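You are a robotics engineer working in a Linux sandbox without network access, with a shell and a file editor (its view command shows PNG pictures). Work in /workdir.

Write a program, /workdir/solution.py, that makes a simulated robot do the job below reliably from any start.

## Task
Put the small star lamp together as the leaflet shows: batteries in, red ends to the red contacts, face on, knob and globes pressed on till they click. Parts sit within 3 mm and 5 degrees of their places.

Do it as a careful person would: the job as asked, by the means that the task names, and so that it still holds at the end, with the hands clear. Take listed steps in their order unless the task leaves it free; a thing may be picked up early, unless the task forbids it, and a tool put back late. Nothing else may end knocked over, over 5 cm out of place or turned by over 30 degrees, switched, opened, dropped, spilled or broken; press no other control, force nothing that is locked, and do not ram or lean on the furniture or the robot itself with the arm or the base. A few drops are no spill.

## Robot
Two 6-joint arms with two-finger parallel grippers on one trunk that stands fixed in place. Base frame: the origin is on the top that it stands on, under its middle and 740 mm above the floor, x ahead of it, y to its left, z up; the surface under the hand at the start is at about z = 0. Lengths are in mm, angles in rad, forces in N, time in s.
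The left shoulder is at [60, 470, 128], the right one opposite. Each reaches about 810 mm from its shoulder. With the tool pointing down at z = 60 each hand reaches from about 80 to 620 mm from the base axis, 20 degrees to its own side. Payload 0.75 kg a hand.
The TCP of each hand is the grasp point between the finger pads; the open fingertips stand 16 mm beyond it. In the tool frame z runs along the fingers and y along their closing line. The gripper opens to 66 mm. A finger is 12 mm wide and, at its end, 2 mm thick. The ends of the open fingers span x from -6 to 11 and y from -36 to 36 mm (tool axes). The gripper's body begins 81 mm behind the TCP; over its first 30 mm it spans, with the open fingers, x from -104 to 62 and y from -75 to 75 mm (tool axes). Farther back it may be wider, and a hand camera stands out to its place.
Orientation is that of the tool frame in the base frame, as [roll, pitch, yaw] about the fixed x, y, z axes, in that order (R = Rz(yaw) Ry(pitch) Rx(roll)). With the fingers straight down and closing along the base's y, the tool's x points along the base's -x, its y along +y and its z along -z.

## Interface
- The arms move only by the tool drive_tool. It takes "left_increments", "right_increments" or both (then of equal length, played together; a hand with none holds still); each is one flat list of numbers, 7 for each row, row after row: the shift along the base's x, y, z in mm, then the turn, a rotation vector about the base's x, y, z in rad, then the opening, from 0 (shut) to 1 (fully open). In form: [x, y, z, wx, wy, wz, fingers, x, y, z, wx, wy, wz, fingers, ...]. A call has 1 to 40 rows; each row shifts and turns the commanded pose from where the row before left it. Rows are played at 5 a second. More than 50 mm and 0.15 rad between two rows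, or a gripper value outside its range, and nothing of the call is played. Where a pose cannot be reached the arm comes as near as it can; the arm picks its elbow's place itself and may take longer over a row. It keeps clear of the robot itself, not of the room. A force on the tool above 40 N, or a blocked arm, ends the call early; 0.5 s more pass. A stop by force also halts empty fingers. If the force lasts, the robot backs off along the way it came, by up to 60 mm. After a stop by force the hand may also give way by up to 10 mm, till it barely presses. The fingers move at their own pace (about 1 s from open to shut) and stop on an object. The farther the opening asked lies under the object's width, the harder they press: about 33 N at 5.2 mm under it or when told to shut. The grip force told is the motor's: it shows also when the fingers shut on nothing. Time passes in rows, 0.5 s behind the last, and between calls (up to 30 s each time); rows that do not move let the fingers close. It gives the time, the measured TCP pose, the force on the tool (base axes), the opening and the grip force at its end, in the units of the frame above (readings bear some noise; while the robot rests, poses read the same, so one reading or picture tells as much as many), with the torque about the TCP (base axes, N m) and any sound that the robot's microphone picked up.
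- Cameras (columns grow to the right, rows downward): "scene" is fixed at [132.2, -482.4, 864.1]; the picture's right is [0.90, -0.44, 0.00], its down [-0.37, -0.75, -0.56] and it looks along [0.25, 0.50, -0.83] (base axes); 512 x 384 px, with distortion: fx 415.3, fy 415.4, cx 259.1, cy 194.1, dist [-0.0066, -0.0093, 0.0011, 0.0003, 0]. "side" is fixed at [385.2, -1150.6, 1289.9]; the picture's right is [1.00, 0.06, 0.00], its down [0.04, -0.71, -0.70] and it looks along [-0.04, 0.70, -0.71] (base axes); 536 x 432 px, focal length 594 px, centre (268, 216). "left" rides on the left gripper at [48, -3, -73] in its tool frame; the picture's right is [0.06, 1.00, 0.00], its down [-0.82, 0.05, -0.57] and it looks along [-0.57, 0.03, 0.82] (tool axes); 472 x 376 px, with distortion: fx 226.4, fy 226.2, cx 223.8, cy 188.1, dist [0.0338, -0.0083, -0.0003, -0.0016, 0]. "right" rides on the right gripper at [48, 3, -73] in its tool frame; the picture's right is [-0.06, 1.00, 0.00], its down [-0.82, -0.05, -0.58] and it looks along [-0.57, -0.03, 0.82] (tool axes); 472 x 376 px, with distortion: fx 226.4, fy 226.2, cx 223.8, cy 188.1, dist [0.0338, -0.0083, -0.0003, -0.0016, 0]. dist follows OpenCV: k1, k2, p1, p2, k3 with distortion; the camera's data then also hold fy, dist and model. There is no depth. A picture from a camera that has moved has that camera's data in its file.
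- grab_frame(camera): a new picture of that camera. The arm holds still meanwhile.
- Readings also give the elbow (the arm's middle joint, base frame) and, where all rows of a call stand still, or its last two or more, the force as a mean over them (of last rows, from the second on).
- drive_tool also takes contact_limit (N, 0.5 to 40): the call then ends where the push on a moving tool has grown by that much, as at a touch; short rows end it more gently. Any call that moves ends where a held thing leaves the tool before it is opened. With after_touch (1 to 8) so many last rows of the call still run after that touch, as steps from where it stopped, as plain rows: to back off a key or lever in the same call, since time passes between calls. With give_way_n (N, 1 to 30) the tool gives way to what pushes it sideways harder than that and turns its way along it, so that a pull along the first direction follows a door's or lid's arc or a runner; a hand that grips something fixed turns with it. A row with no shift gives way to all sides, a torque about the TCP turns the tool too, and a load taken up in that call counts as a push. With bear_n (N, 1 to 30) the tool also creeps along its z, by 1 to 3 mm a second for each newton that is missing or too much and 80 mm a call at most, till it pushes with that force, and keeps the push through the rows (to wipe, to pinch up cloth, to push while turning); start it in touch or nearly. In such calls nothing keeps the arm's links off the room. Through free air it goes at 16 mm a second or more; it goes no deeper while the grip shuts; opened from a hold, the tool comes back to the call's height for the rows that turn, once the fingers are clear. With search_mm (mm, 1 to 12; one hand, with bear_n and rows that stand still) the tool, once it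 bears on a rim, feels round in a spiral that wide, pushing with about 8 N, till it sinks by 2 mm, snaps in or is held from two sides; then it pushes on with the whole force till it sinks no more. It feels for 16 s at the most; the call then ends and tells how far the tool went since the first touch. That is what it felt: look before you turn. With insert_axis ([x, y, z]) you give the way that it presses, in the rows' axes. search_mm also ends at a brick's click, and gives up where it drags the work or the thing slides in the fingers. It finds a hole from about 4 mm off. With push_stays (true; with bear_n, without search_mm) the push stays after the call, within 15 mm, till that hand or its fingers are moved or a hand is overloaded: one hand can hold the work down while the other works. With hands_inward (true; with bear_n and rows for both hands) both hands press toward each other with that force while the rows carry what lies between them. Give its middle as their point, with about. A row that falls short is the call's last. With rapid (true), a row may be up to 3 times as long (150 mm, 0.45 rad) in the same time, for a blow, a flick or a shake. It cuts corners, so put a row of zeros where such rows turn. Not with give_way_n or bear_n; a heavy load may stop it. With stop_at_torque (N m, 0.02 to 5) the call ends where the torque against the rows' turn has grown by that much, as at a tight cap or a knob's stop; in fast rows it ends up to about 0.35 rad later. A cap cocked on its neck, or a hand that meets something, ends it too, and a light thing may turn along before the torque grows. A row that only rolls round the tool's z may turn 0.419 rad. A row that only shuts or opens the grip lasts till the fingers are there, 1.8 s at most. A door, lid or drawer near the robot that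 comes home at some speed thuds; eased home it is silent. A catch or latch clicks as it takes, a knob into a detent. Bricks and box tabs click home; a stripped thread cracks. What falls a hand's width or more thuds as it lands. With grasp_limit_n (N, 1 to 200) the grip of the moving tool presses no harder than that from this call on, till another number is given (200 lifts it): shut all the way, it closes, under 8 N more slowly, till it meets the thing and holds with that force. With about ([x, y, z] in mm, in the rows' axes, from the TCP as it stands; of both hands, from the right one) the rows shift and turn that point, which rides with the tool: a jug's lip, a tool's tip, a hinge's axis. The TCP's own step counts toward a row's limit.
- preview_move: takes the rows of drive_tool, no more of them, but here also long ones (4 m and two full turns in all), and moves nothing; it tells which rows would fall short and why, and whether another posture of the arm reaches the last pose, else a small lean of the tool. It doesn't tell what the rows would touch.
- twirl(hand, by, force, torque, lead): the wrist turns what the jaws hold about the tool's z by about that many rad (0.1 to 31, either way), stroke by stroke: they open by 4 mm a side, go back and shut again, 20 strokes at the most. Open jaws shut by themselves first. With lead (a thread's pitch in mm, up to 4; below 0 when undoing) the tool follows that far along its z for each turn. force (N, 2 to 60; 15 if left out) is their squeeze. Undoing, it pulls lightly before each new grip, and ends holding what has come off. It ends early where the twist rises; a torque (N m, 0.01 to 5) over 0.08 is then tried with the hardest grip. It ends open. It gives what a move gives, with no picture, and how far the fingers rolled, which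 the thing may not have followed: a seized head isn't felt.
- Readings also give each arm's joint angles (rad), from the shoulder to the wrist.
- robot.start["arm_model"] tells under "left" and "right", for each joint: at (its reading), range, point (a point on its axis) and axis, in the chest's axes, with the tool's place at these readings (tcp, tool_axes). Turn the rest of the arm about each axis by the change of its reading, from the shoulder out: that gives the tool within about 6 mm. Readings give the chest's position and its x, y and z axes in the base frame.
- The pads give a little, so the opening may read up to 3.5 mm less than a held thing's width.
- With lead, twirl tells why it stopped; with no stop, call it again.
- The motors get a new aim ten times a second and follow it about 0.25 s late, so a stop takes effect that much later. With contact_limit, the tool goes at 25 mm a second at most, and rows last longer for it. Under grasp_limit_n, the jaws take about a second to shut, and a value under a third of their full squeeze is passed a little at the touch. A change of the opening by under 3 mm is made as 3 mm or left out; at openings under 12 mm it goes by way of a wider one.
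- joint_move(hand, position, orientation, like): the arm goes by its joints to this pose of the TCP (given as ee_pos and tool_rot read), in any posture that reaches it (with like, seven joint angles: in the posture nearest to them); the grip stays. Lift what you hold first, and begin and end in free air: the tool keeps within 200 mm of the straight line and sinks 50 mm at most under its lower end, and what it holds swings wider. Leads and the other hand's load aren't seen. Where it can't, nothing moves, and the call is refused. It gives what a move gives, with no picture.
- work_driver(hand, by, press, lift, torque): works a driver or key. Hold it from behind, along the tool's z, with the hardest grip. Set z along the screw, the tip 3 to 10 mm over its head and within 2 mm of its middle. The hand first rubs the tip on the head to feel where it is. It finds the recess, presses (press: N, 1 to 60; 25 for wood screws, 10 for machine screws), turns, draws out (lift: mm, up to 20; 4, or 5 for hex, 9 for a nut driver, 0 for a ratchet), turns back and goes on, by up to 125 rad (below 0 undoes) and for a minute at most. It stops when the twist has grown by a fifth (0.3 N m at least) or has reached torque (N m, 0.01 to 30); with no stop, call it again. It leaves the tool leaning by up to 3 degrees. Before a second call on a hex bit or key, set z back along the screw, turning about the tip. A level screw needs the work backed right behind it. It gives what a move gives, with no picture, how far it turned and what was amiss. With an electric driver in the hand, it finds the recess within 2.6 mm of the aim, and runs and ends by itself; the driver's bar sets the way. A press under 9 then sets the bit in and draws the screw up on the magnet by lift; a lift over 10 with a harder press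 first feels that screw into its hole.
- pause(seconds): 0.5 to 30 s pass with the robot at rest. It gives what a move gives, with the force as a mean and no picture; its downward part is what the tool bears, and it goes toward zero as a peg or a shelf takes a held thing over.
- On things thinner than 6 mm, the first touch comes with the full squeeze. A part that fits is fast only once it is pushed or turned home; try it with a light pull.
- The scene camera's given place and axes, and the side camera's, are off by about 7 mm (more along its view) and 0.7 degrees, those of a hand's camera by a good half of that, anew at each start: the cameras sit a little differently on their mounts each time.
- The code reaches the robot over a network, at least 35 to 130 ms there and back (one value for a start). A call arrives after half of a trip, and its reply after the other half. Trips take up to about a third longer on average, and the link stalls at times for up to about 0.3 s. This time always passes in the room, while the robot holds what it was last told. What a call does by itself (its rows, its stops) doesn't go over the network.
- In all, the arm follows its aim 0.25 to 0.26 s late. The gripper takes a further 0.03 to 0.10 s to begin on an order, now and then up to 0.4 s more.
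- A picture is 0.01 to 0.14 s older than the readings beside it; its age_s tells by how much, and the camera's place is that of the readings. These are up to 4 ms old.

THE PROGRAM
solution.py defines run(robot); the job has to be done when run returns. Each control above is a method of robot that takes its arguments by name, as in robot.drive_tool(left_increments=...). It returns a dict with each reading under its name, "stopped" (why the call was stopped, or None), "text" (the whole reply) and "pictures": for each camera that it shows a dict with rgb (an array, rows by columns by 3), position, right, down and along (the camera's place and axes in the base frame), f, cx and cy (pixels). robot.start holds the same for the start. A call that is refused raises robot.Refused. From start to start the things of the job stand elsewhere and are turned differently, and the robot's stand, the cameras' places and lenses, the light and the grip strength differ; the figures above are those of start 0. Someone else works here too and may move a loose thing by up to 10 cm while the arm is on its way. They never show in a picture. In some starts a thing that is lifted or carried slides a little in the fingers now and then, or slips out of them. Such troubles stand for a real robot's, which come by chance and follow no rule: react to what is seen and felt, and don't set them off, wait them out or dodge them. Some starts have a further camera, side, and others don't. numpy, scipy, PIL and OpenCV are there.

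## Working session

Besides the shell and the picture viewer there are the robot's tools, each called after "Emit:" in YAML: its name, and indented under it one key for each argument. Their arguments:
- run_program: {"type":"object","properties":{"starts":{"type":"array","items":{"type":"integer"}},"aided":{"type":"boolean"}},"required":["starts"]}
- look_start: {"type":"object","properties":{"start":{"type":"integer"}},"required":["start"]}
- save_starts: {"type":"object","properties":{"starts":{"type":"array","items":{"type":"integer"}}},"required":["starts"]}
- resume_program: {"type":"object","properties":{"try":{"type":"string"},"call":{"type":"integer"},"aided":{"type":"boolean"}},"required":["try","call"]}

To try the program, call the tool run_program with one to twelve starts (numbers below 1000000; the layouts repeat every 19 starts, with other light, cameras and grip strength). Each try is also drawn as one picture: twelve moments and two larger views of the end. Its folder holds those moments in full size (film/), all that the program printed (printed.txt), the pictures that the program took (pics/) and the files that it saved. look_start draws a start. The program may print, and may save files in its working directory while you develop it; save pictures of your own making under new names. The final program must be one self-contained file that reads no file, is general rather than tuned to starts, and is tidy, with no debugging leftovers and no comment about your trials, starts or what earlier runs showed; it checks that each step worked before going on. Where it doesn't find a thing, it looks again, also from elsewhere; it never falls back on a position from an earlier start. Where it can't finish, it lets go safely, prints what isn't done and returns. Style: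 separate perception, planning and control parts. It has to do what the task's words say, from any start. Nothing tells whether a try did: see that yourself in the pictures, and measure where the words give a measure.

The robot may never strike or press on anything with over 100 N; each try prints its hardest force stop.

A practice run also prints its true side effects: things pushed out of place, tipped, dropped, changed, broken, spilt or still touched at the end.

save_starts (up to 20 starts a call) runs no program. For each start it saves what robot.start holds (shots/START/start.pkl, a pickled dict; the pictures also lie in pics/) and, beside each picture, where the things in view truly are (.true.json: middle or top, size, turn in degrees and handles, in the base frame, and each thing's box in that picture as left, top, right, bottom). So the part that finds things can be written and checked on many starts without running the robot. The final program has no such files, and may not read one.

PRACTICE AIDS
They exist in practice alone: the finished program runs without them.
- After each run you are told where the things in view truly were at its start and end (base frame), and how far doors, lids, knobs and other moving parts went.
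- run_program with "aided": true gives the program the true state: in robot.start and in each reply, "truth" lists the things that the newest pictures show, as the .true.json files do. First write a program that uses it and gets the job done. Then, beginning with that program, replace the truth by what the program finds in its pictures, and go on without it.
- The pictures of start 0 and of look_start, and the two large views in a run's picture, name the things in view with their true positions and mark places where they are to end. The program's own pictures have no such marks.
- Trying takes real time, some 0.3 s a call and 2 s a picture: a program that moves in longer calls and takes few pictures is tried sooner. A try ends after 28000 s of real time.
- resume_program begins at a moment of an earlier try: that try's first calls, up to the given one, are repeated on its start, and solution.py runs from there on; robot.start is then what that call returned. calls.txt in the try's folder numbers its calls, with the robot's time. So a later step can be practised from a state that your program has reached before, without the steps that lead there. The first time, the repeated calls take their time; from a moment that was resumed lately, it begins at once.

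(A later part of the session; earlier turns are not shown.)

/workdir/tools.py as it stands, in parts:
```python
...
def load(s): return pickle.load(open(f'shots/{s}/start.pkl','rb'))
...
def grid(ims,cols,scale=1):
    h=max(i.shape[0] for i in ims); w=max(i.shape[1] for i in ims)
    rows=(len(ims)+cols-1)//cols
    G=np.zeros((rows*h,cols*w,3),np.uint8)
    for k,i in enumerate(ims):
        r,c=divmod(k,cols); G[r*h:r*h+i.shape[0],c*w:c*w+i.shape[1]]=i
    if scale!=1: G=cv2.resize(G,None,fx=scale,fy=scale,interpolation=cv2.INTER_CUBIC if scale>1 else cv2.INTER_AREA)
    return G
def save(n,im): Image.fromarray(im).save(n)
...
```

```bash
cd /workdir; cut -c1-260 runs/004_start0/printed.txt
```

```text
1 left cmd [300. 300. 200.] err [ 0.3 -1.1  6. ] [-0.78  0.29  0.04] None [3.3, -2.84, 1.82] 66.0 3.0 []
2 right cmd [315. -30. 200.] err [-0.9 -1.3 -3.1] [-0.49  0.   -0.09] None [-4.35, -7.86, -3.6] 66.0 5.4 []
4 right cmd [315. -30. 150.] err [ -0.5  -0.5 -11.2] [-1.01  0.17 -0.09] None [4.29, 7.56, 1.36] 66.0 6.8 []
6 right cmd [300. -30.  85.] err [ 1.1 -4.  -7.3] [-0.78  0.12 -0.09] None [3.35, 5.59, 0.31] 66.0 8.4 []
8 right cmd [330. -30. 100.] err [-3.5 -2.7 -2.4] [-0.57 -0.   -0.17] None [-5.53, -7.45, -1.15] 66.0 10.1 []
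10 right cmd [285. -30.  85.] err [-1.2 -3.4 -8.2] [-1.22  0.28  0.34] None [2.81, 6.92, -0.79] 66.0 12.3 []
12 right cmd [315. -30. 150.] err [-1.7 -1.8 -3.9] [-0.3   0.75  0.07] None [-4.13, -7.12, -1.96] 66.0 15.0 []
14 right cmd [304.39 -40.61  85.  ] err [  1.91  -3.59 -12.4 ] [-0.79  1.08  0.01] None [4.44, 6.82, -0.68] 66.0 16.6 []
16 right cmd [325.61 -19.39 100.  ] err [-2.51 -0.71 -5.4 ] [ 1.33 -0.21  0.31] None [-1.54, -2.47, 0.07] 66.0 18.2 []
18 right cmd [293.79 -51.21  85.  ] err [ -0.49  -4.29 -10.5 ] [0.06 0.06 0.16] None [3.57, 5.69, -1.09] 66.0 20.5 []
20 right cmd [315. -30. 150.] err [-4.3 -2.9 -3.9] [ 0.69  1.47 -0.12] None [-4.52, -6.32, -1.66] 66.0 23.2 []
22 right cmd [315. -45.  85.] err [-5.2 -1.5 -6.4] [ 0.52  1.58 -0.  ] None [3.19, 5.55, 0.11] 66.0 24.8 []
24 right cmd [315. -15. 100.] err [-0.5 -5.1 -3.6] [ 0.97  1.49 -0.14] None [-4.29, -9.21, -0.97] 66.0 26.5 []
26 right cmd [315. -60.  85.] err [-2.9 -1.3 -9.7] [0.4  2.07 0.35] None [3.46, 5.31, -0.87] 66.0 28.7 []
28 right cmd [315. -30. 150.] err [ 0.5 -5.2 -5.1] [-0.46  2.74 -0.58] None [-4.37, -7.37, -1.76] 66.0 31.4 []
30 right cmd [325.61 -40.61  85.  ] err [-3.71  0.41  0.6 ] [0.18 2.25 0.04] None [0.14, 1.1, 1.88] 66.0 33.0 []
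32 right cmd [304.39 -19.39 100.  ] err [-1.99 -2.61 -4.7 ] [-0.19  2.85 -0.03] None [-3.14, -8.16, -1.02] 66.0 34.6 []
34 right cmd [336.21 -51.21  85.  ] err [ -1.31  -0.89 -13.3 ] [-0.77  3.05  0.31] None [5.66, 6.27, -0.61] 66.0 36.9 []
36 right cmd [315. -30. 150.] err [-1.  -3.5 -6.5] [-2.2   2.88 -0.52] None [-4.35, -7.76, -2.02] 66.0 39.5 []
38 right cmd [330. -30.  85.] err [-5.9  0.2 -0.9] [-1.46  2.58 -0.08] None [0.28, 0.85, 1.9] 66.0 41.2 []
40 right cmd [300. -30. 100.] err [ -1.8  -3.5 -12.6] [-2.82  2.97 -0.25] None [3.33, 7.52, -0.25] 66.0 42.8 []
42 right cmd [345. -30.  85.] err [-2.1 -2.6 -3.4] [-2.15  2.42  0.15] None [-6.55, -8.61, -1.11] 66.0 45.1 []
44 right cmd [315. -30. 150.] err [ -0.1  -0.6 -14.9] [-3.87  1.89 -0.32] None [5.52, 8.9, 1.21] 66.0 47.7 []
46 right cmd [325.61 -19.39  85.  ] err [-3.41  1.19 -1.5 ] [-2.62  1.19  0.12] None [-0.12, 1.2, 2.1] 66.0 49.4 []
48 right cmd [304.39 -40.61 100.  ] err [  0.21  -2.29 -11.9 ] [-4.03  1.8  -0.13] None [3.31, 5.53, -0.36] 66.0 51.0 []
50 right cmd [336.21  -8.79  85.  ] err [-10.91  -6.91  -7.5 ] [-0.19 -2.22  0.69] None [-1.1, -0.6, 0.5] 66.0 52.9 ['right hand out of reach, approached as far as the arm can: row 6 (row 6: the arm is stretched; short by 7.0 mm and 0.087 rad)']
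52 right cmd [315. -30. 150.] err [ -4.7  -4.7 -13.6] [-5.13 -0.72  0.2 ] None [5.51, 8.64, 1.44] 66.0 56.7 []
54 right cmd [325.61 -40.61  85.  ] err [-9.91 -5.59 -6.3 ] [-4.44 -1.08  0.23] None [2.0, 5.06, 0.61] 66.0 58.4 []
56 right cmd [304.39 -19.39 100.  ] err [-8.09 -9.81 -2.9 ] [-3.99 -0.97 -0.15] None [-2.74, -8.27, -0.86] 66.0 60.0 []
58 right cmd [336.21 -51.21  85.  ] err [ -8.11  -4.79 -10.6 ] [-4.71 -0.95  0.37] None [5.12, 6.86, -0.5] 66.0 62.2 []
60 right cmd [315. -30. 150.] err [-5.4 -8.4 -5.9] [-3.14  3.83  0.16] None [-4.04, -7.63, -2.28] 66.0 66.1 []
62 right cmd [304.39 -40.61  85.  ] err [ -4.39  -8.19 -13.5 ] [-3.67  4.11  0.11] None [4.65, 7.31, -0.67] 66.0 67.7 []
64 right cmd [325.61 -19.39 100.  ] err [-9.91 -6.61 -7.6 ] [-1.74  2.22  0.33] None [-2.4, -3.7, 1.6] 66.0 69.0 ['right hand out of reach, approached as far as the arm can: row 3 (row 3: joint 5 at its end (1 is at the shoulder); short by 5.0 mm and 0.035 rad
66 right cmd [293.79 -51.21  85.  ] err [ -7.19  -9.19 -12.9 ] [-2.22  2.49  0.25] None [3.46, 5.2, -1.18] 66.0 71.3 []
68 right cmd [315. -30. 150.] err [-12.7  -9.5  -8.5] [0.33 0.8  0.91] None [-4.02, -6.7, -1.76] 66.0 75.2 []
70 right cmd [304.39 -19.39  85.  ] err [ -5.99 -11.11  -1.  ] [1.   0.38 0.33] None [1.02, 0.72, 1.85] 66.0 76.8 []
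72 right cmd [325.61 -40.61 100.  ] err [ -8.51 -10.29 -14.8 ] [-0.17  1.31 -0.42] None [5.15, 6.46, -0.93] 66.0 78.5 []
74 right cmd [293.79  -8.79  85.  ] err [ -8.99 -13.51  -7.1 ] [0.48 1.3  0.59] None [-2.58, -7.57, -0.69] 66.0 80.7 []
76 right cmd [315. -30. 150.] err [ -8.4  -6.1 -15.3] [-0.4   0.09  0.53] None [4.43, 8.26, 1.12] 66.0 83.4 []
78 right cmd [315. -15.  85.] err [ -5.1 -10.9  -2.8] [ 0.92 -0.61  0.01] None [0.61, 0.67, 2.0] 66.0 85.0 []
80 right cmd [315. -45. 100.] err [-10.9  -9.7 -14. ] [-0.17  0.36 -0.38] None [3.37, 5.79, -0.3] 66.0 86.7 []
82 right cmd [315.   0.  85.] err [ -8.1 -12.6  -7.7] [ 0.29 -0.3   0.01] None [-4.43, -9.41, -0.86] 66.0 88.9 []
84 right cmd [ 300. -250.  200.] err [-8.  -9.9 -6.6] [0.09 2.41 0.09] None [3.1, 3.53, 0.88] 66.0 92.7 []
85 left cmd [348. 253. 150.] err [-0.7  5.5  3.8] [-0.78  0.51  0.21] None [-3.22, 3.19, -1.59] 66.0 94.3 []
87 left cmd [333. 253.  55.] err [-0.4  3.9 10.8] [-1.29 -0.29  0.2 ] None [0.88, 0.4, 1.75] 66.0 96.2 []
89 left cmd [308. 253.  50.] err [-1.8  2.7  4.7] [-0.3   0.18 -0.2 ] None [3.72, -3.03, -1.41] 66.0 97.8 []
91 left cmd [348. 253. 150.] err [-5.1  2.3  4. ] [-0.56  1.77  0.21] None [-4.38, 2.78, -1.56] 66.0 100.8 []
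93 left cmd [340.5  265.99  55.  ] err [-3.1   0.31 10.1 ] [-0.91  1.23  0.09] None [0.32, -0.99, 1.8] 66.0 102.7 []
95 left cmd [328.   287.64  50.  ] err [-3.2   0.36  5.6 ] [-0.54  2.09 -0.83] None [3.9, -2.74, -0.97] 66.0 104.5 []
97 left cmd [348. 253. 150.] err [-3.2  3.9  2.7] [0.7  2.61 0.6 ] None [-3.89, 3.08, -1.78] 66.0 107.5 []
99 left cmd [355.5  265.99  55.  ] err [-1.1  -0.19  8.5 ] [ 0.31  1.91 -0.02] None [0.36, -1.03, 1.73] 66.0 109.4 []
101 left cmd [368.   287.64  50.  ] err [0.1  0.36 7.6 ] [ 0.45  1.58 -0.48] None [-1.1, -0.06, 1.15] 66.0 111.0 []
103 left cmd [348. 253. 150.] err [-2.9  2.7 -3.2] [2.76 2.71 0.74] None [0.1, 0.63, -2.76] 66.0 114.0 []
105 left cmd [363. 253.  55.] err [-1.8 -1.1  5.8] [1.69 1.32 0.15] None [0.25, -0.78, 1.91] 66.0 115.9 []
107 left cmd [388. 253.  50.] err [-4.1  0.5  2.8] [ 1.96  1.66 -0.75] None [-5.22, 2.38, 0.08] 66.0 117.5 []
109 left cmd [348. 253. 150.] err [-1.2  2.3  0.4] [-0.32  2.5  -0.12] None [0.73, 0.38, -2.26] 66.0 122.2 []
111 left cmd [340.5  265.99  55.  ] err [-1.2  -1.59  8.3 ] [-1.04  1.23 -0.2 ] None [0.2, -1.32, 1.68] 66.0 124.0 []
113 left cmd [328.   287.64  50.  ] err [-1.4  -0.84  5.3 ] [-0.58  1.82 -0.87] None [3.5, -2.7, -0.75] 66.0 125.7 []
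115 left cmd [348. 253. 150.] err [-2.3  1.3  5. ] [ 0.69 -0.64 -0.38] None [-3.66, 3.21, -1.62] 66.0 130.3 []
117 left cmd [340.5  240.01  55.  ] err [-0.8   1.09 10.2 ] [ 0.15 -1.12  0.07] None [0.95, 0.07, 2.04] 66.0 132.2 []
119 left cmd [328.   218.36  50.  ] err [-2.3   4.14  5.2 ] [ 0.64 -0.72 -0.49] None [-2.67, 3.74, 0.05] 66.0 133.8 []
121 left cmd [300. 300. 200.] err [-1.   2.8  3. ] [-0.49  0.63  0.04] None [-0.06, -0.86, -2.16] 66.0 136.9 []
122 right cmd [ 300. -250.  202.] err [ -9.2 -12.6  -8.2] [ 0.03  2.69 -0.09] None [-0.69, -1.08, -1.75] 66.0 138.0 []
123 right cmd [ 300. -250.  204.] err [ -9.8 -12.9  -8.9] [-0.09  2.81 -0.09] None [-1.39, -1.61, -2.37] 66.0 139.2 []
124 right cmd [ 300. -250.  206.] err [ -9.4 -12.7  -8. ] [-0.09  2.81  0.04] None [-1.24, -1.96, -2.67] 66.0 140.4 []
125 right cmd [ 300. -250.  208.] err [ -9.5 -12.5  -8. ] [-0.09  2.81  0.04] None [-1.24, -1.92, -2.62] 66.0 141.6 []
126 right cmd [ 300. -250.  210.] err [ -9.2 -12.2  -7.4] [-0.09  2.81  0.04] None [-1.64, -2.35, -2.71] 66.0 142.7 []
127 right cmd [ 300. -250.  212.] err [ -9.1 -12.   -7.9] [-0.09  2.81  0.04] None [-1.2, -1.87, -2.79] 66.0 143.9 []
128 right cmd [ 300. -250.  214.] err [ -9.5 -12.4  -8.3] [-0.21  2.86 -0.02] None [-1.03, -1.83, -2.76] 66.0 145.1 []
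129 right cmd [ 300. -250.  216.] err [ -9.  -11.9  -7.8] [-0.09  2.81 -0.03] None [-1.4, -1.82, -2.75] 66.0 146.3 []
130 right cmd [ 300. -250.  214.] err [ -8.9 -11.1  -5.5] [-0.03  2.69 -0.09] None [-0.44, -1.32, -1.07] 66.0 147.4 []
131 right cmd [ 300. -250.  212.] err [-7.9 -9.9 -3.6] [ 0.21  2.41 -0.1 ] None [0.77, 0.26, 0.87] 66.0 148.6 []
132 right cmd [ 300. -250.  210.] err [-7.4 -9.7 -2.8] [ 0.38  2.18 -0.16] None [1.5, 1.02, 2.03] 66.0 149.8 []
133 right cmd [ 300. -250.  208.] err [-7.6 -9.7 -2.9] [ 0.38  2.18 -0.16] None [1.91, 1.26, 2.02] 66.0 150.9 []
134 right cmd [ 300. -250.  206.] err [ -7.9 -10.   -2.9] [ 0.38  2.29 -0.16] None [2.5, 1.23, 1.61] 66.0 152.1 []
135 right cmd [ 300. -250.  204.] err [-7.4 -9.8 -1.9] [ 0.55  2.12 -0.16] None [1.66, 1.36, 2.2] 66.0 153.3 []
136 right cmd [ 300. -250.  202.] err [-7.9 -9.9 -2.2] [ 0.55  2.12 -0.16] None [1.39, 1.17, 2.12] 66.0 154.5 []
137 right cmd [ 300. -250.  200.] err [ -8.2 -10.3  -2.2] [ 0.38  2.18 -0.1 ] None [2.84, 1.53, 1.92] 66.0 155.6 []
138 right cmd [ 300. -250.  198.] err [ -8.9 -10.7  -2.5] [ 0.32  2.29 -0.1 ] None [2.41, 1.63, 1.76] 66.0 156.8 []
139 right cmd [ 300. -250.  196.] err [ -8.5 -10.6  -1.5] [ 0.38  2.23 -0.1 ] None [1.71, 1.51, 2.25] 66.0 158.0 []
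140 right cmd [ 302. -250.  196.] err [-10.4 -10.5  -1.6] [ 0.38  2.23 -0.04] None [-0.37, 0.31, 1.36] 66.0 159.2 []
141 right cmd [ 304. -250.  196.] err [-11.5 -10.7  -3.1] [0.32 2.29 0.02] None [-2.27, -0.96, -0.06] 66.0 160.3 []
142 right cmd [ 306. -250.  196.] err [-11.6 -10.6  -4.6] [ 0.21  2.52 -0.04] None [-3.91, -2.3, -2.44] 66.0 161.5 []
143 right cmd [ 308. -250.  196.] err [-11.9 -10.7  -4.9] [0.09 2.64 0.02] None [-4.52, -2.59, -2.08] 66.0 162.7 []
144 right cmd [ 310. -250.  196.] err [-12.7 -11.7  -5. ] [0.09 2.64 0.02] None [-4.12, -2.01, -2.05] 66.0 163.8 []
145 right cmd [ 312. -250.  196.] err [-13.  -11.9  -5.9] [0.09 2.69 0.02] None [-4.16, -2.12, -1.92] 66.0 165.0 []
146 right cmd [ 314. -250.  196.] err [-12.4 -11.1  -4.9] [ 0.21  2.64 -0.03] None [-3.89, -2.6, -2.08] 66.0 166.2 []
147 right cmd [ 316. -250.  196.] err [-12.1 -11.5  -5.4] [ 0.09  2.64 -0.03] None [-3.94, -2.15, -2.33] 66.0 167.4 []
148 right cmd [ 314. -250.  196.] err [ -9.8 -11.4  -5.3] [ 0.09  2.64 -0.03] None [-1.01, -0.94, -1.07] 66.0 168.5 []
149 right cmd [ 312. -250.  196.] err [ -8.  -11.2  -5.3] [ 0.09  2.64 -0.09] None [2.5, 1.04, 0.32] 66.0 169.7 []
150 right cmd [ 310. -250.  196.] err [ -6.8 -10.4  -5.4] [ 0.09  2.64 -0.09] None [3.86, 2.39, 0.74] 66.0 170.9 []
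151 right cmd [ 308. -250.  196.] err [-6.8 -9.7 -5.2] [ 0.09  2.64 -0.09] None [4.66, 2.73, 1.23] 66.0 172.1 []
152 right cmd [ 306. -250.  196.] err [-7.3 -9.5 -5. ] [ 0.09  2.64 -0.09] None [4.47, 2.93, 1.27] 66.0 173.2 []
153 right cmd [ 304. -250.  196.] err [-7.4 -9.8 -5.4] [ 0.09  2.64 -0.09] None [4.44, 3.1, 1.39] 66.0 174.4 []
154 right cmd [ 302. -250.  196.] err [-7.1 -9.8 -5.7] [ 0.09  2.64 -0.09] None [4.51, 2.54, 1.66] 66.0 175.6 []
155 right cmd [ 300. -250.  196.] err [ -6.8 -10.5  -5.1] [ 0.09  2.52 -0.09] None [4.62, 2.79, 1.35] 66.0 176.8 []
156 right cmd [ 298. -250.  196.] err [ -6.6 -11.2  -5.5] [ 0.09  2.58 -0.09] None [4.25, 2.56, 1.57] 66.0 177.9 []
157 right cmd [ 296. -250.  196.] err [ -7.  -11.1  -6.2] [ 0.09  2.58 -0.09] None [4.25, 2.84, 1.35] 66.0 179.1 []
```

```bash
cd /workdir; cat >> tools.py <<'EOF'
def log(run): return pickle.load(open(glob.glob(f'runs/{run}*/log.pkl')[0],'rb'))
def lpic(L,i):
    p=L[i][2]['pictures']; return p[L[i][1].get('camera',list(p)[0])]
def lsheet(L,ids,cols=3,scale=1,out='v/a.png',crop=None,gamma=1):
    ims=[]
    for i in ids:
        a=lpic(L,i)['rgb']
        if crop: a=a[crop[1]:crop[3],crop[0]:crop[2]]
        a=(255*(a/255.)**gamma).astype(np.uint8)
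        a=cv2.resize(np.ascontiguousarray(a),None,fx=scale,fy=scale,interpolation=cv2.INTER_CUBIC)
        cv2.putText(a,str(i),(3,14),0,0.5,(0,255,0),1)
        ims.append(a)
    save(out,grid(ims,cols))
EOF
python3 -c "
from tools import *
L=log('004')
lsheet(L,[7,9,23,27],2,2,'v/a.png',gamma=0.7)
lsheet(L,[86,88,90,104],2,1.6,'v/b.png',gamma=0.8)
"
```

```text
(no output)
```

View /workdir/v/a.png

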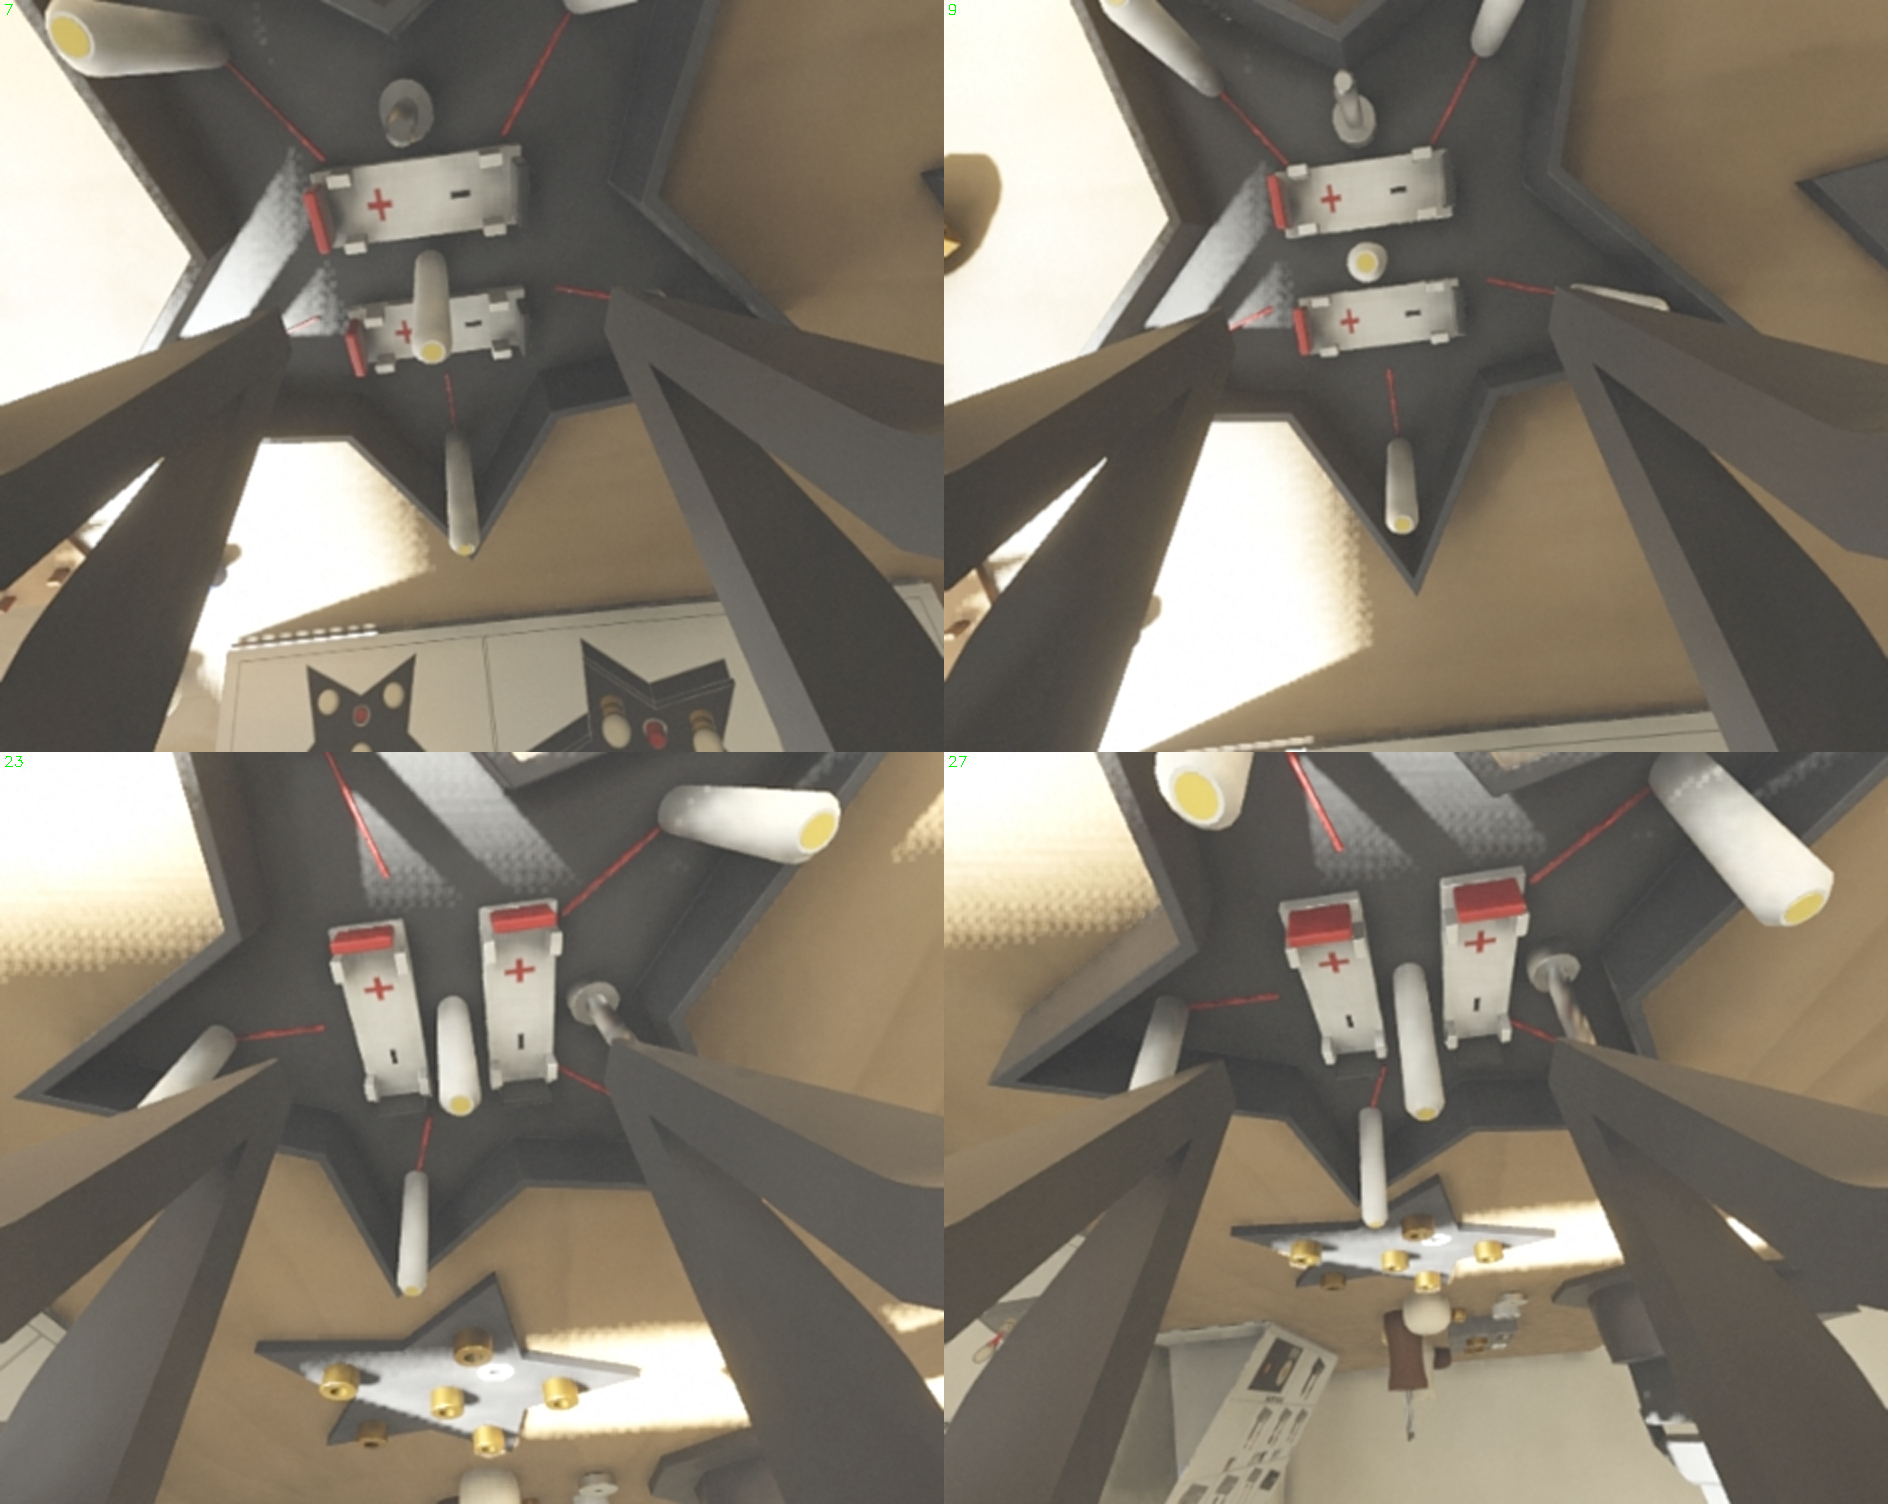

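View /workdir/v/b.png

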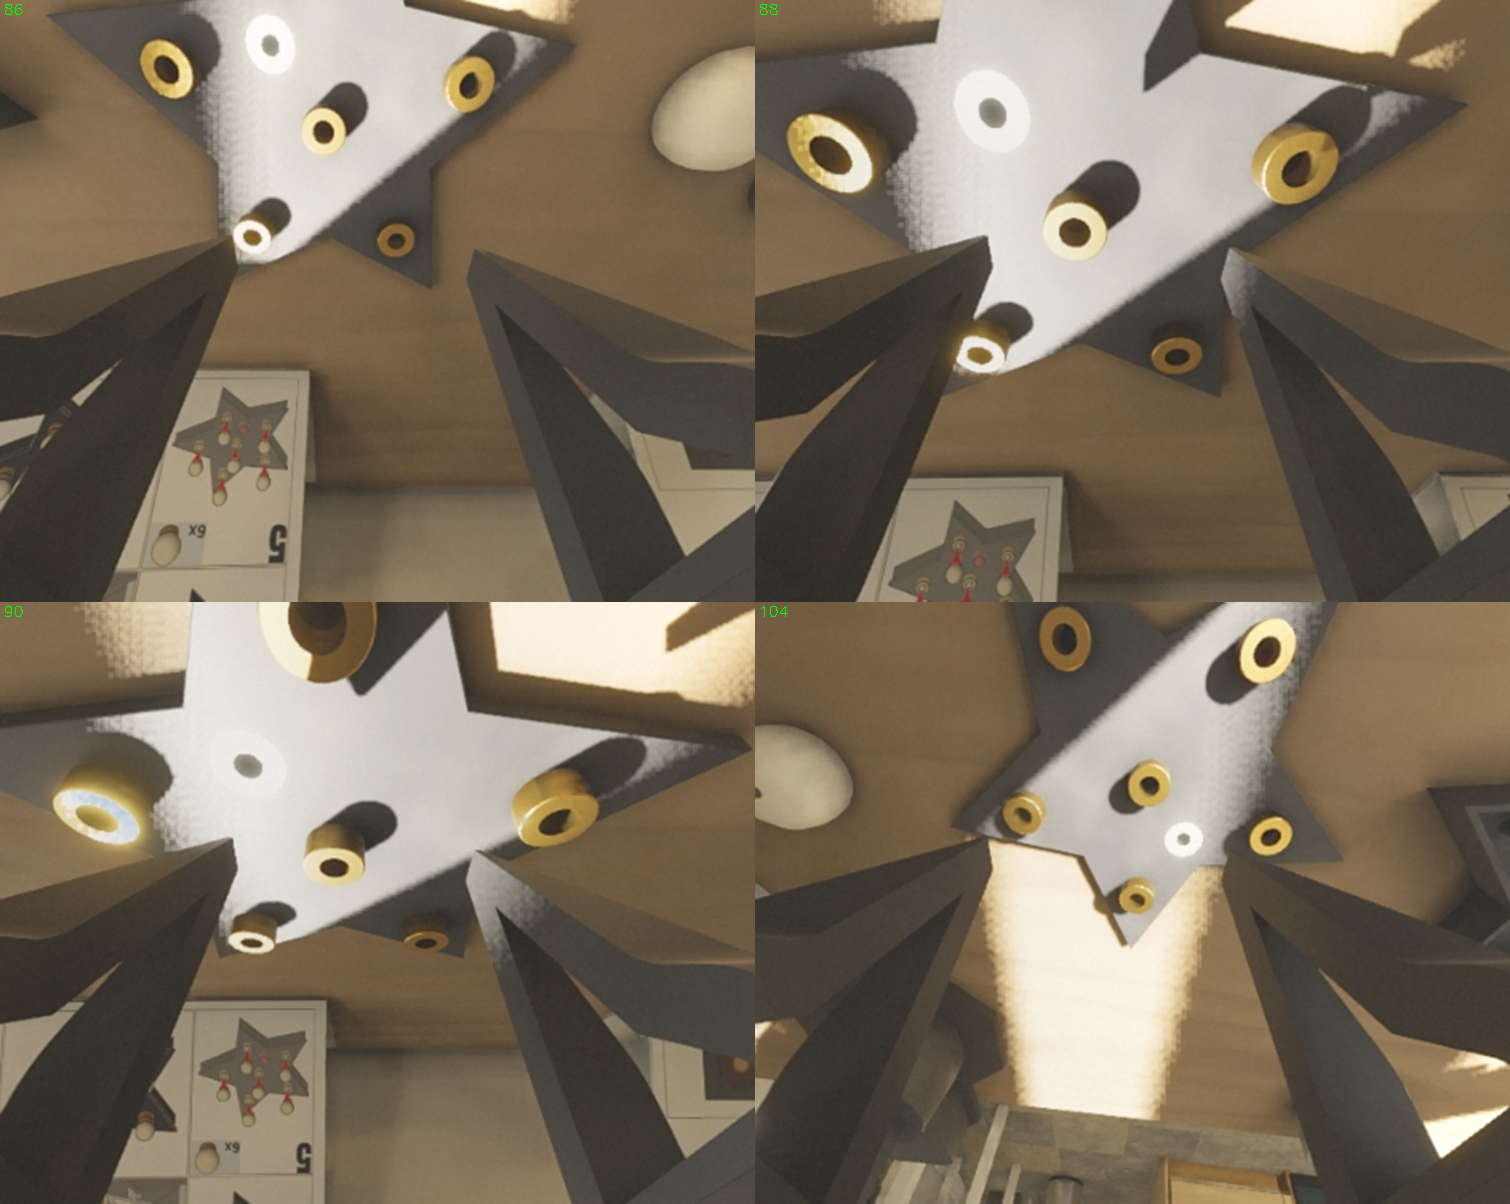

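```bash
cd /workdir; python3 -c "
from tools import *
L=log('004')
lsheet(L,[9],1,4,'v/a.png',gamma=0.6)
lsheet(L,[7,23,27,11,19,35],3,4,'v/b.png',gamma=0.6,crop=(130,30,300,200))
for i in [3,5,9]:
    p=lpic(L,i); print({k:v for k,v in p.items() if k!='rgb'})
"
```

```text
{'position': array([265.8, -27.7, 269.3]), 'right': array([ 0.0606,  0.9981, -0.012 ]), 'down': array([ 0.8164, -0.0426,  0.576 ]), 'along': array([ 0.5744, -0.0447, -0.8174]), 'f': 226.4, 'cx': 223.8, 'cy': 188.1, 'fy': 226.2, 'dist': array([ 0.0338, -0.0083, -0.0003, -0.0016,  0.    ]), 'model': 'radial', 'age_s': 0.05}
{'position': array([266.5, -26.6, 211.4]), 'right': array([ 0.0603,  0.998 , -0.0199]), 'down': array([ 0.8189, -0.0381,  0.5728]), 'along': array([ 0.5708, -0.0508, -0.8194]), 'f': 226.4, 'cx': 223.8, 'cy': 188.1, 'fy': 226.2, 'dist': array([ 0.0338, -0.0083, -0.0003, -0.0016,  0.    ]), 'model': 'radial', 'age_s': 0.04}
{'position': array([306.2, -29.2, 182. ]), 'right': array([ 0.06  ,  0.9977, -0.032 ]), 'down': array([ 0.9641, -0.0497,  0.2607]), 'along': array([ 0.2585, -0.0465, -0.9649]), 'f': 226.4, 'cx': 223.8, 'cy': 188.1, 'fy': 226.2, 'dist': array([ 0.0338, -0.0083, -0.0003, -0.0016,  0.    ]), 'model': 'radial', 'age_s': 0.046}
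```

View /workdir/v/a.png

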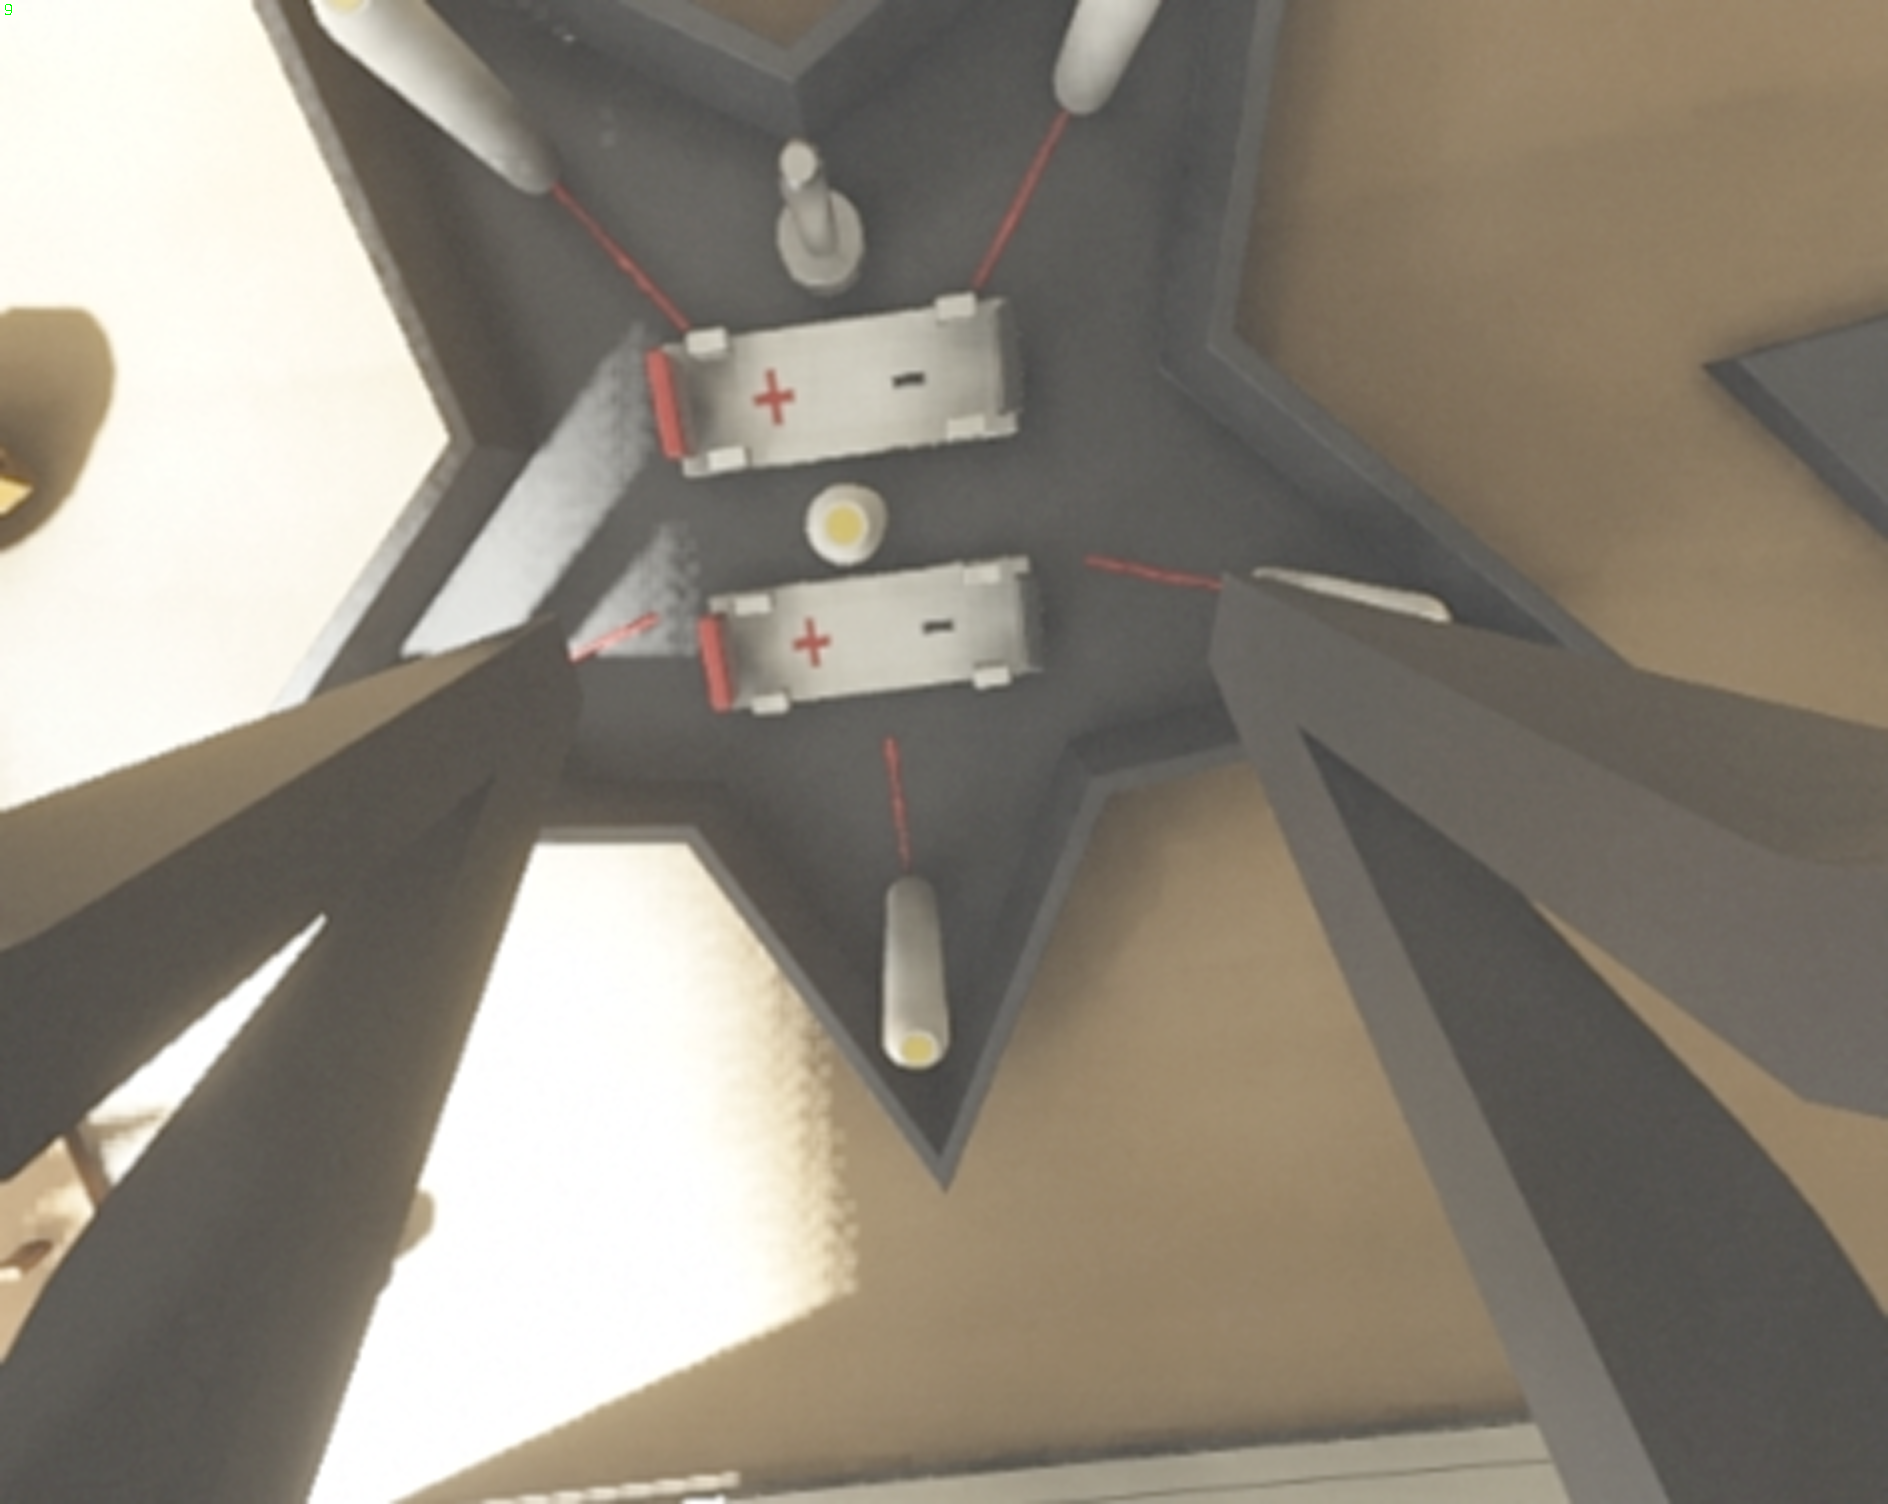

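View /workdir/v/b.png

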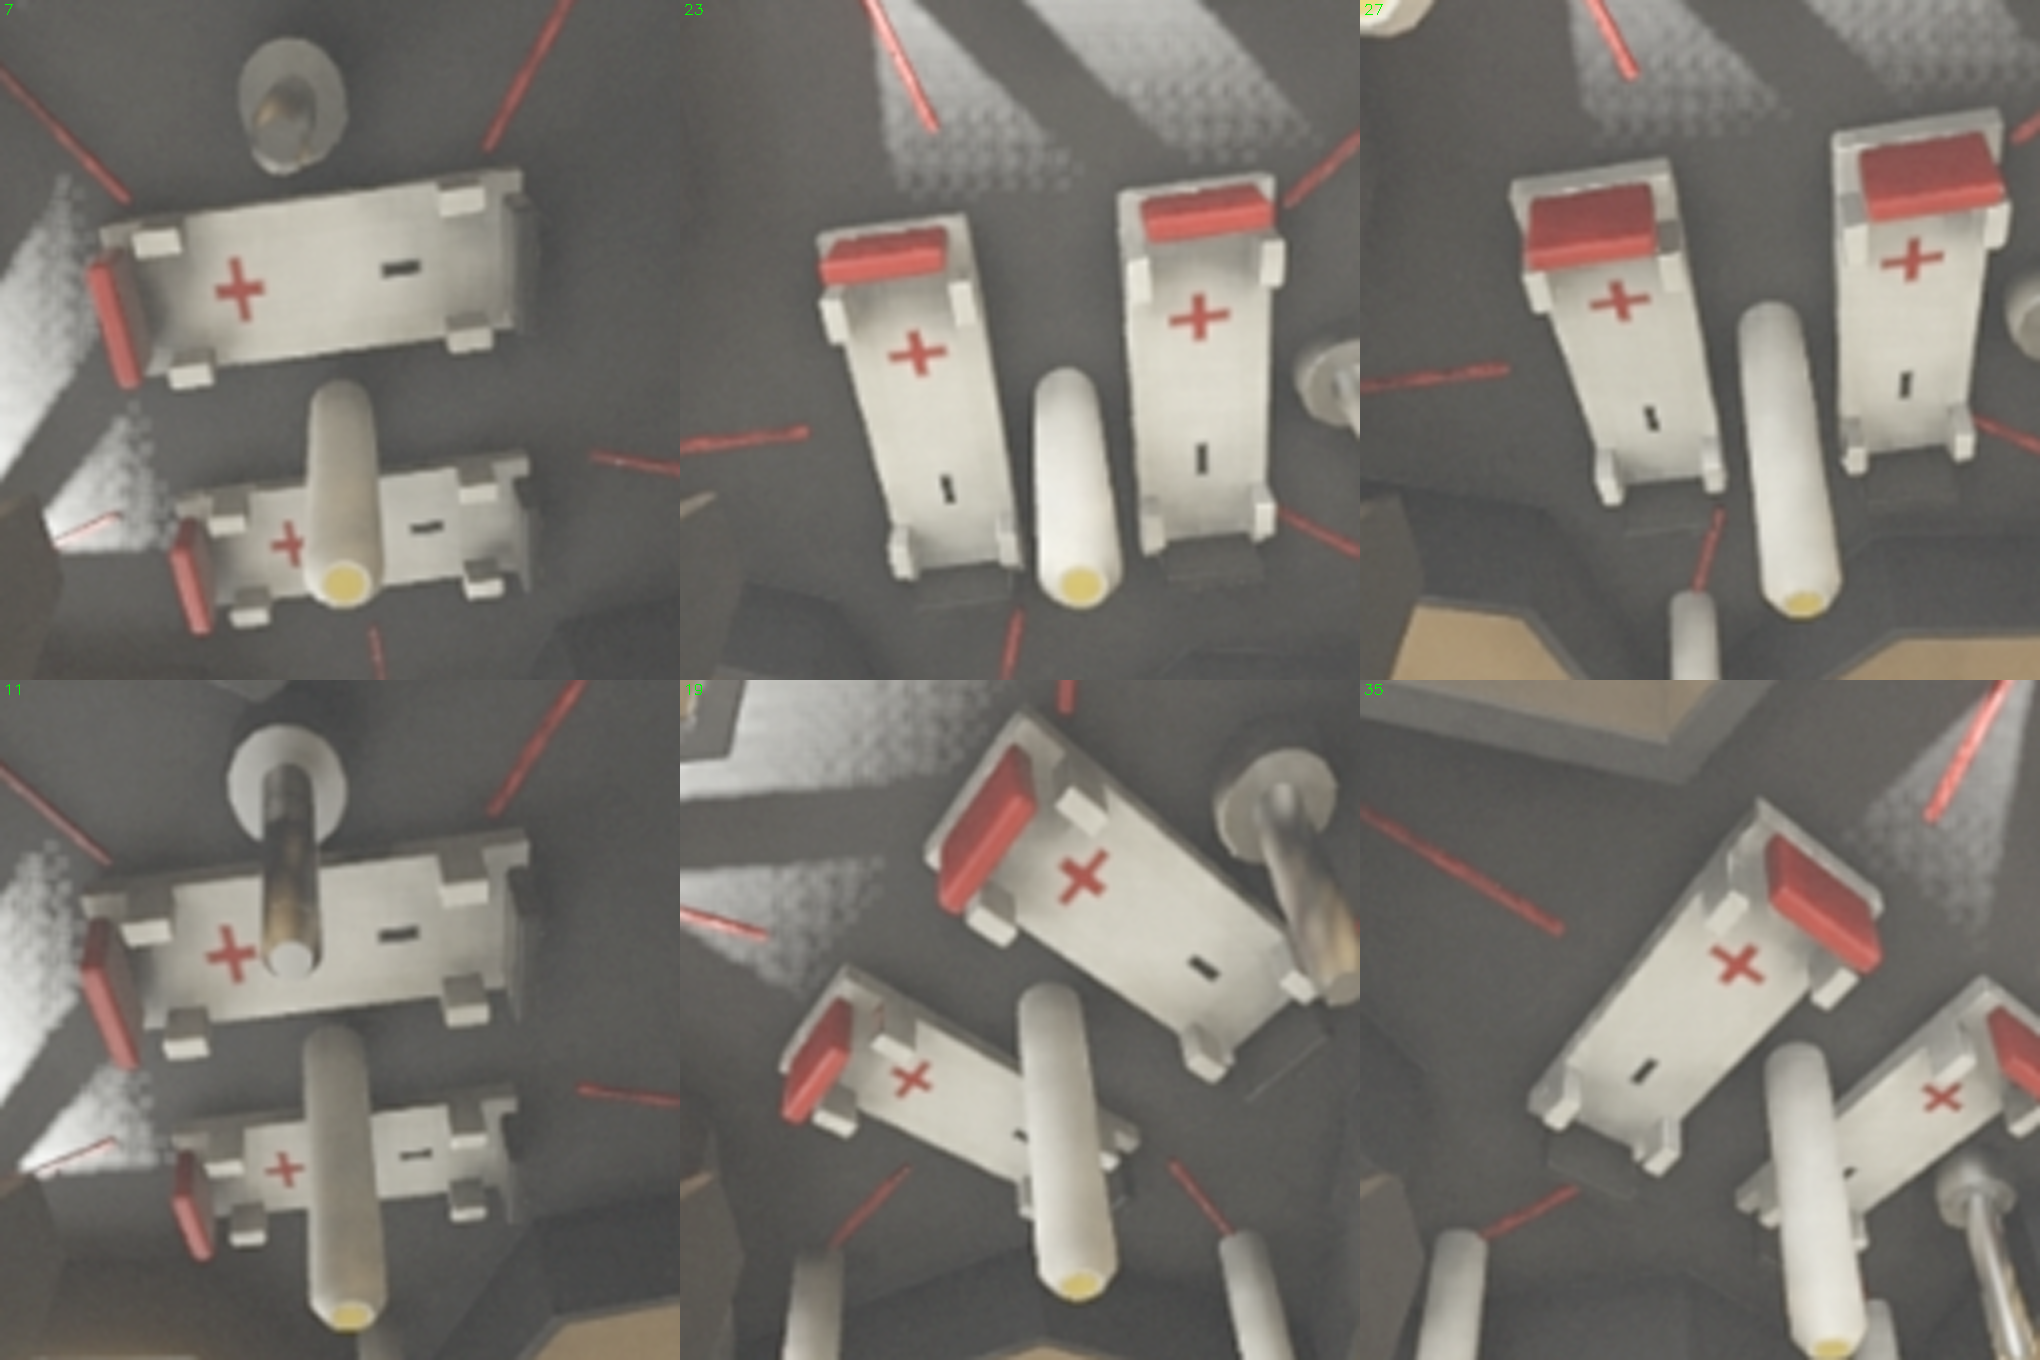

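```bash
cd /workdir; cat > geo.py <<'EOF'
from tools import *
from scipy.spatial.transform import Rotation as Rot
from scipy.optimize import least_squares
from scipy import ndimage as ndi
np.set_printoptions(precision=2,suppress=True,linewidth=200)
def camR(p):
    U,_,V=np.linalg.svd(np.c_[p['right'],p['down'],p['along']]); return U@V
def proj(p,X,R=None,c=None):
    R=camR(p) if R is None else R; c=p['position'] if c is None else c
    Y=(np.atleast_2d(X)-c)@R
    x,y=Y[:,0]/Y[:,2],Y[:,1]/Y[:,2]; k1,k2,p1,p2,k3=p.get('dist',np.zeros(5))
    r2=x*x+y*y; s=1+k1*r2+k2*r2*r2+k3*r2**3
    xd=x*s+2*p1*x*y+p2*(r2+2*x*x); yd=y*s+p1*(r2+2*y*y)+2*p2*x*y
    return np.c_[p['f']*xd+p['cx'],p.get('fy',p['f'])*yd+p['cy']]
def blobs(score,thr,amin,amax):
    n,lab,st,cen=cv2.connectedComponentsWithStats((score>thr).astype(np.uint8))
    out=[]
    for i in range(1,n):
        if amin<=st[i,4]<=amax:
            m=ndi.binary_dilation(lab==i); w=np.clip(score-thr*0.5,0,thr)*m
            yy,xx=np.nonzero(w); ww=w[yy,xx]
            out.append((np.sum(xx*ww)/ww.sum(),np.sum(yy*ww)/ww.sum(),st[i,4]))
    return np.array(out).reshape(-1,3)
def yellow(rgb):
    a=rgb.astype(float); return (np.minimum(a[...,1]*1.08,a[...,0])-a[...,2]-2.5*np.abs(a[...,0]-a[...,1]*1.1))/(a.sum(2)/3+20)
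EOF
python3 -c "
from geo import *
L=log('004')
C=np.array([303,-30,0])
P=np.array([[0,0,58]]+[[76*np.cos(a),76*np.sin(a),58] for a in np.radians(np.arange(5)*72)])+C
ims=[]
for i in [3,5,7,9,13,21,29,37,45]:
    p=lpic(L,i); a=p['rgb'].copy(); s=yellow(a)
    for u in proj(p,P): cv2.circle(a,tuple(int(x) for x in u),3,(0,255,0),1)
    for b in blobs(s,0.38,4,400): cv2.circle(a,(int(b[0]),int(b[1])),7,(255,0,255),1)
    ims.append(a)
save('v/a.png',grid(ims,3))
"
```

```text
(no output)
```

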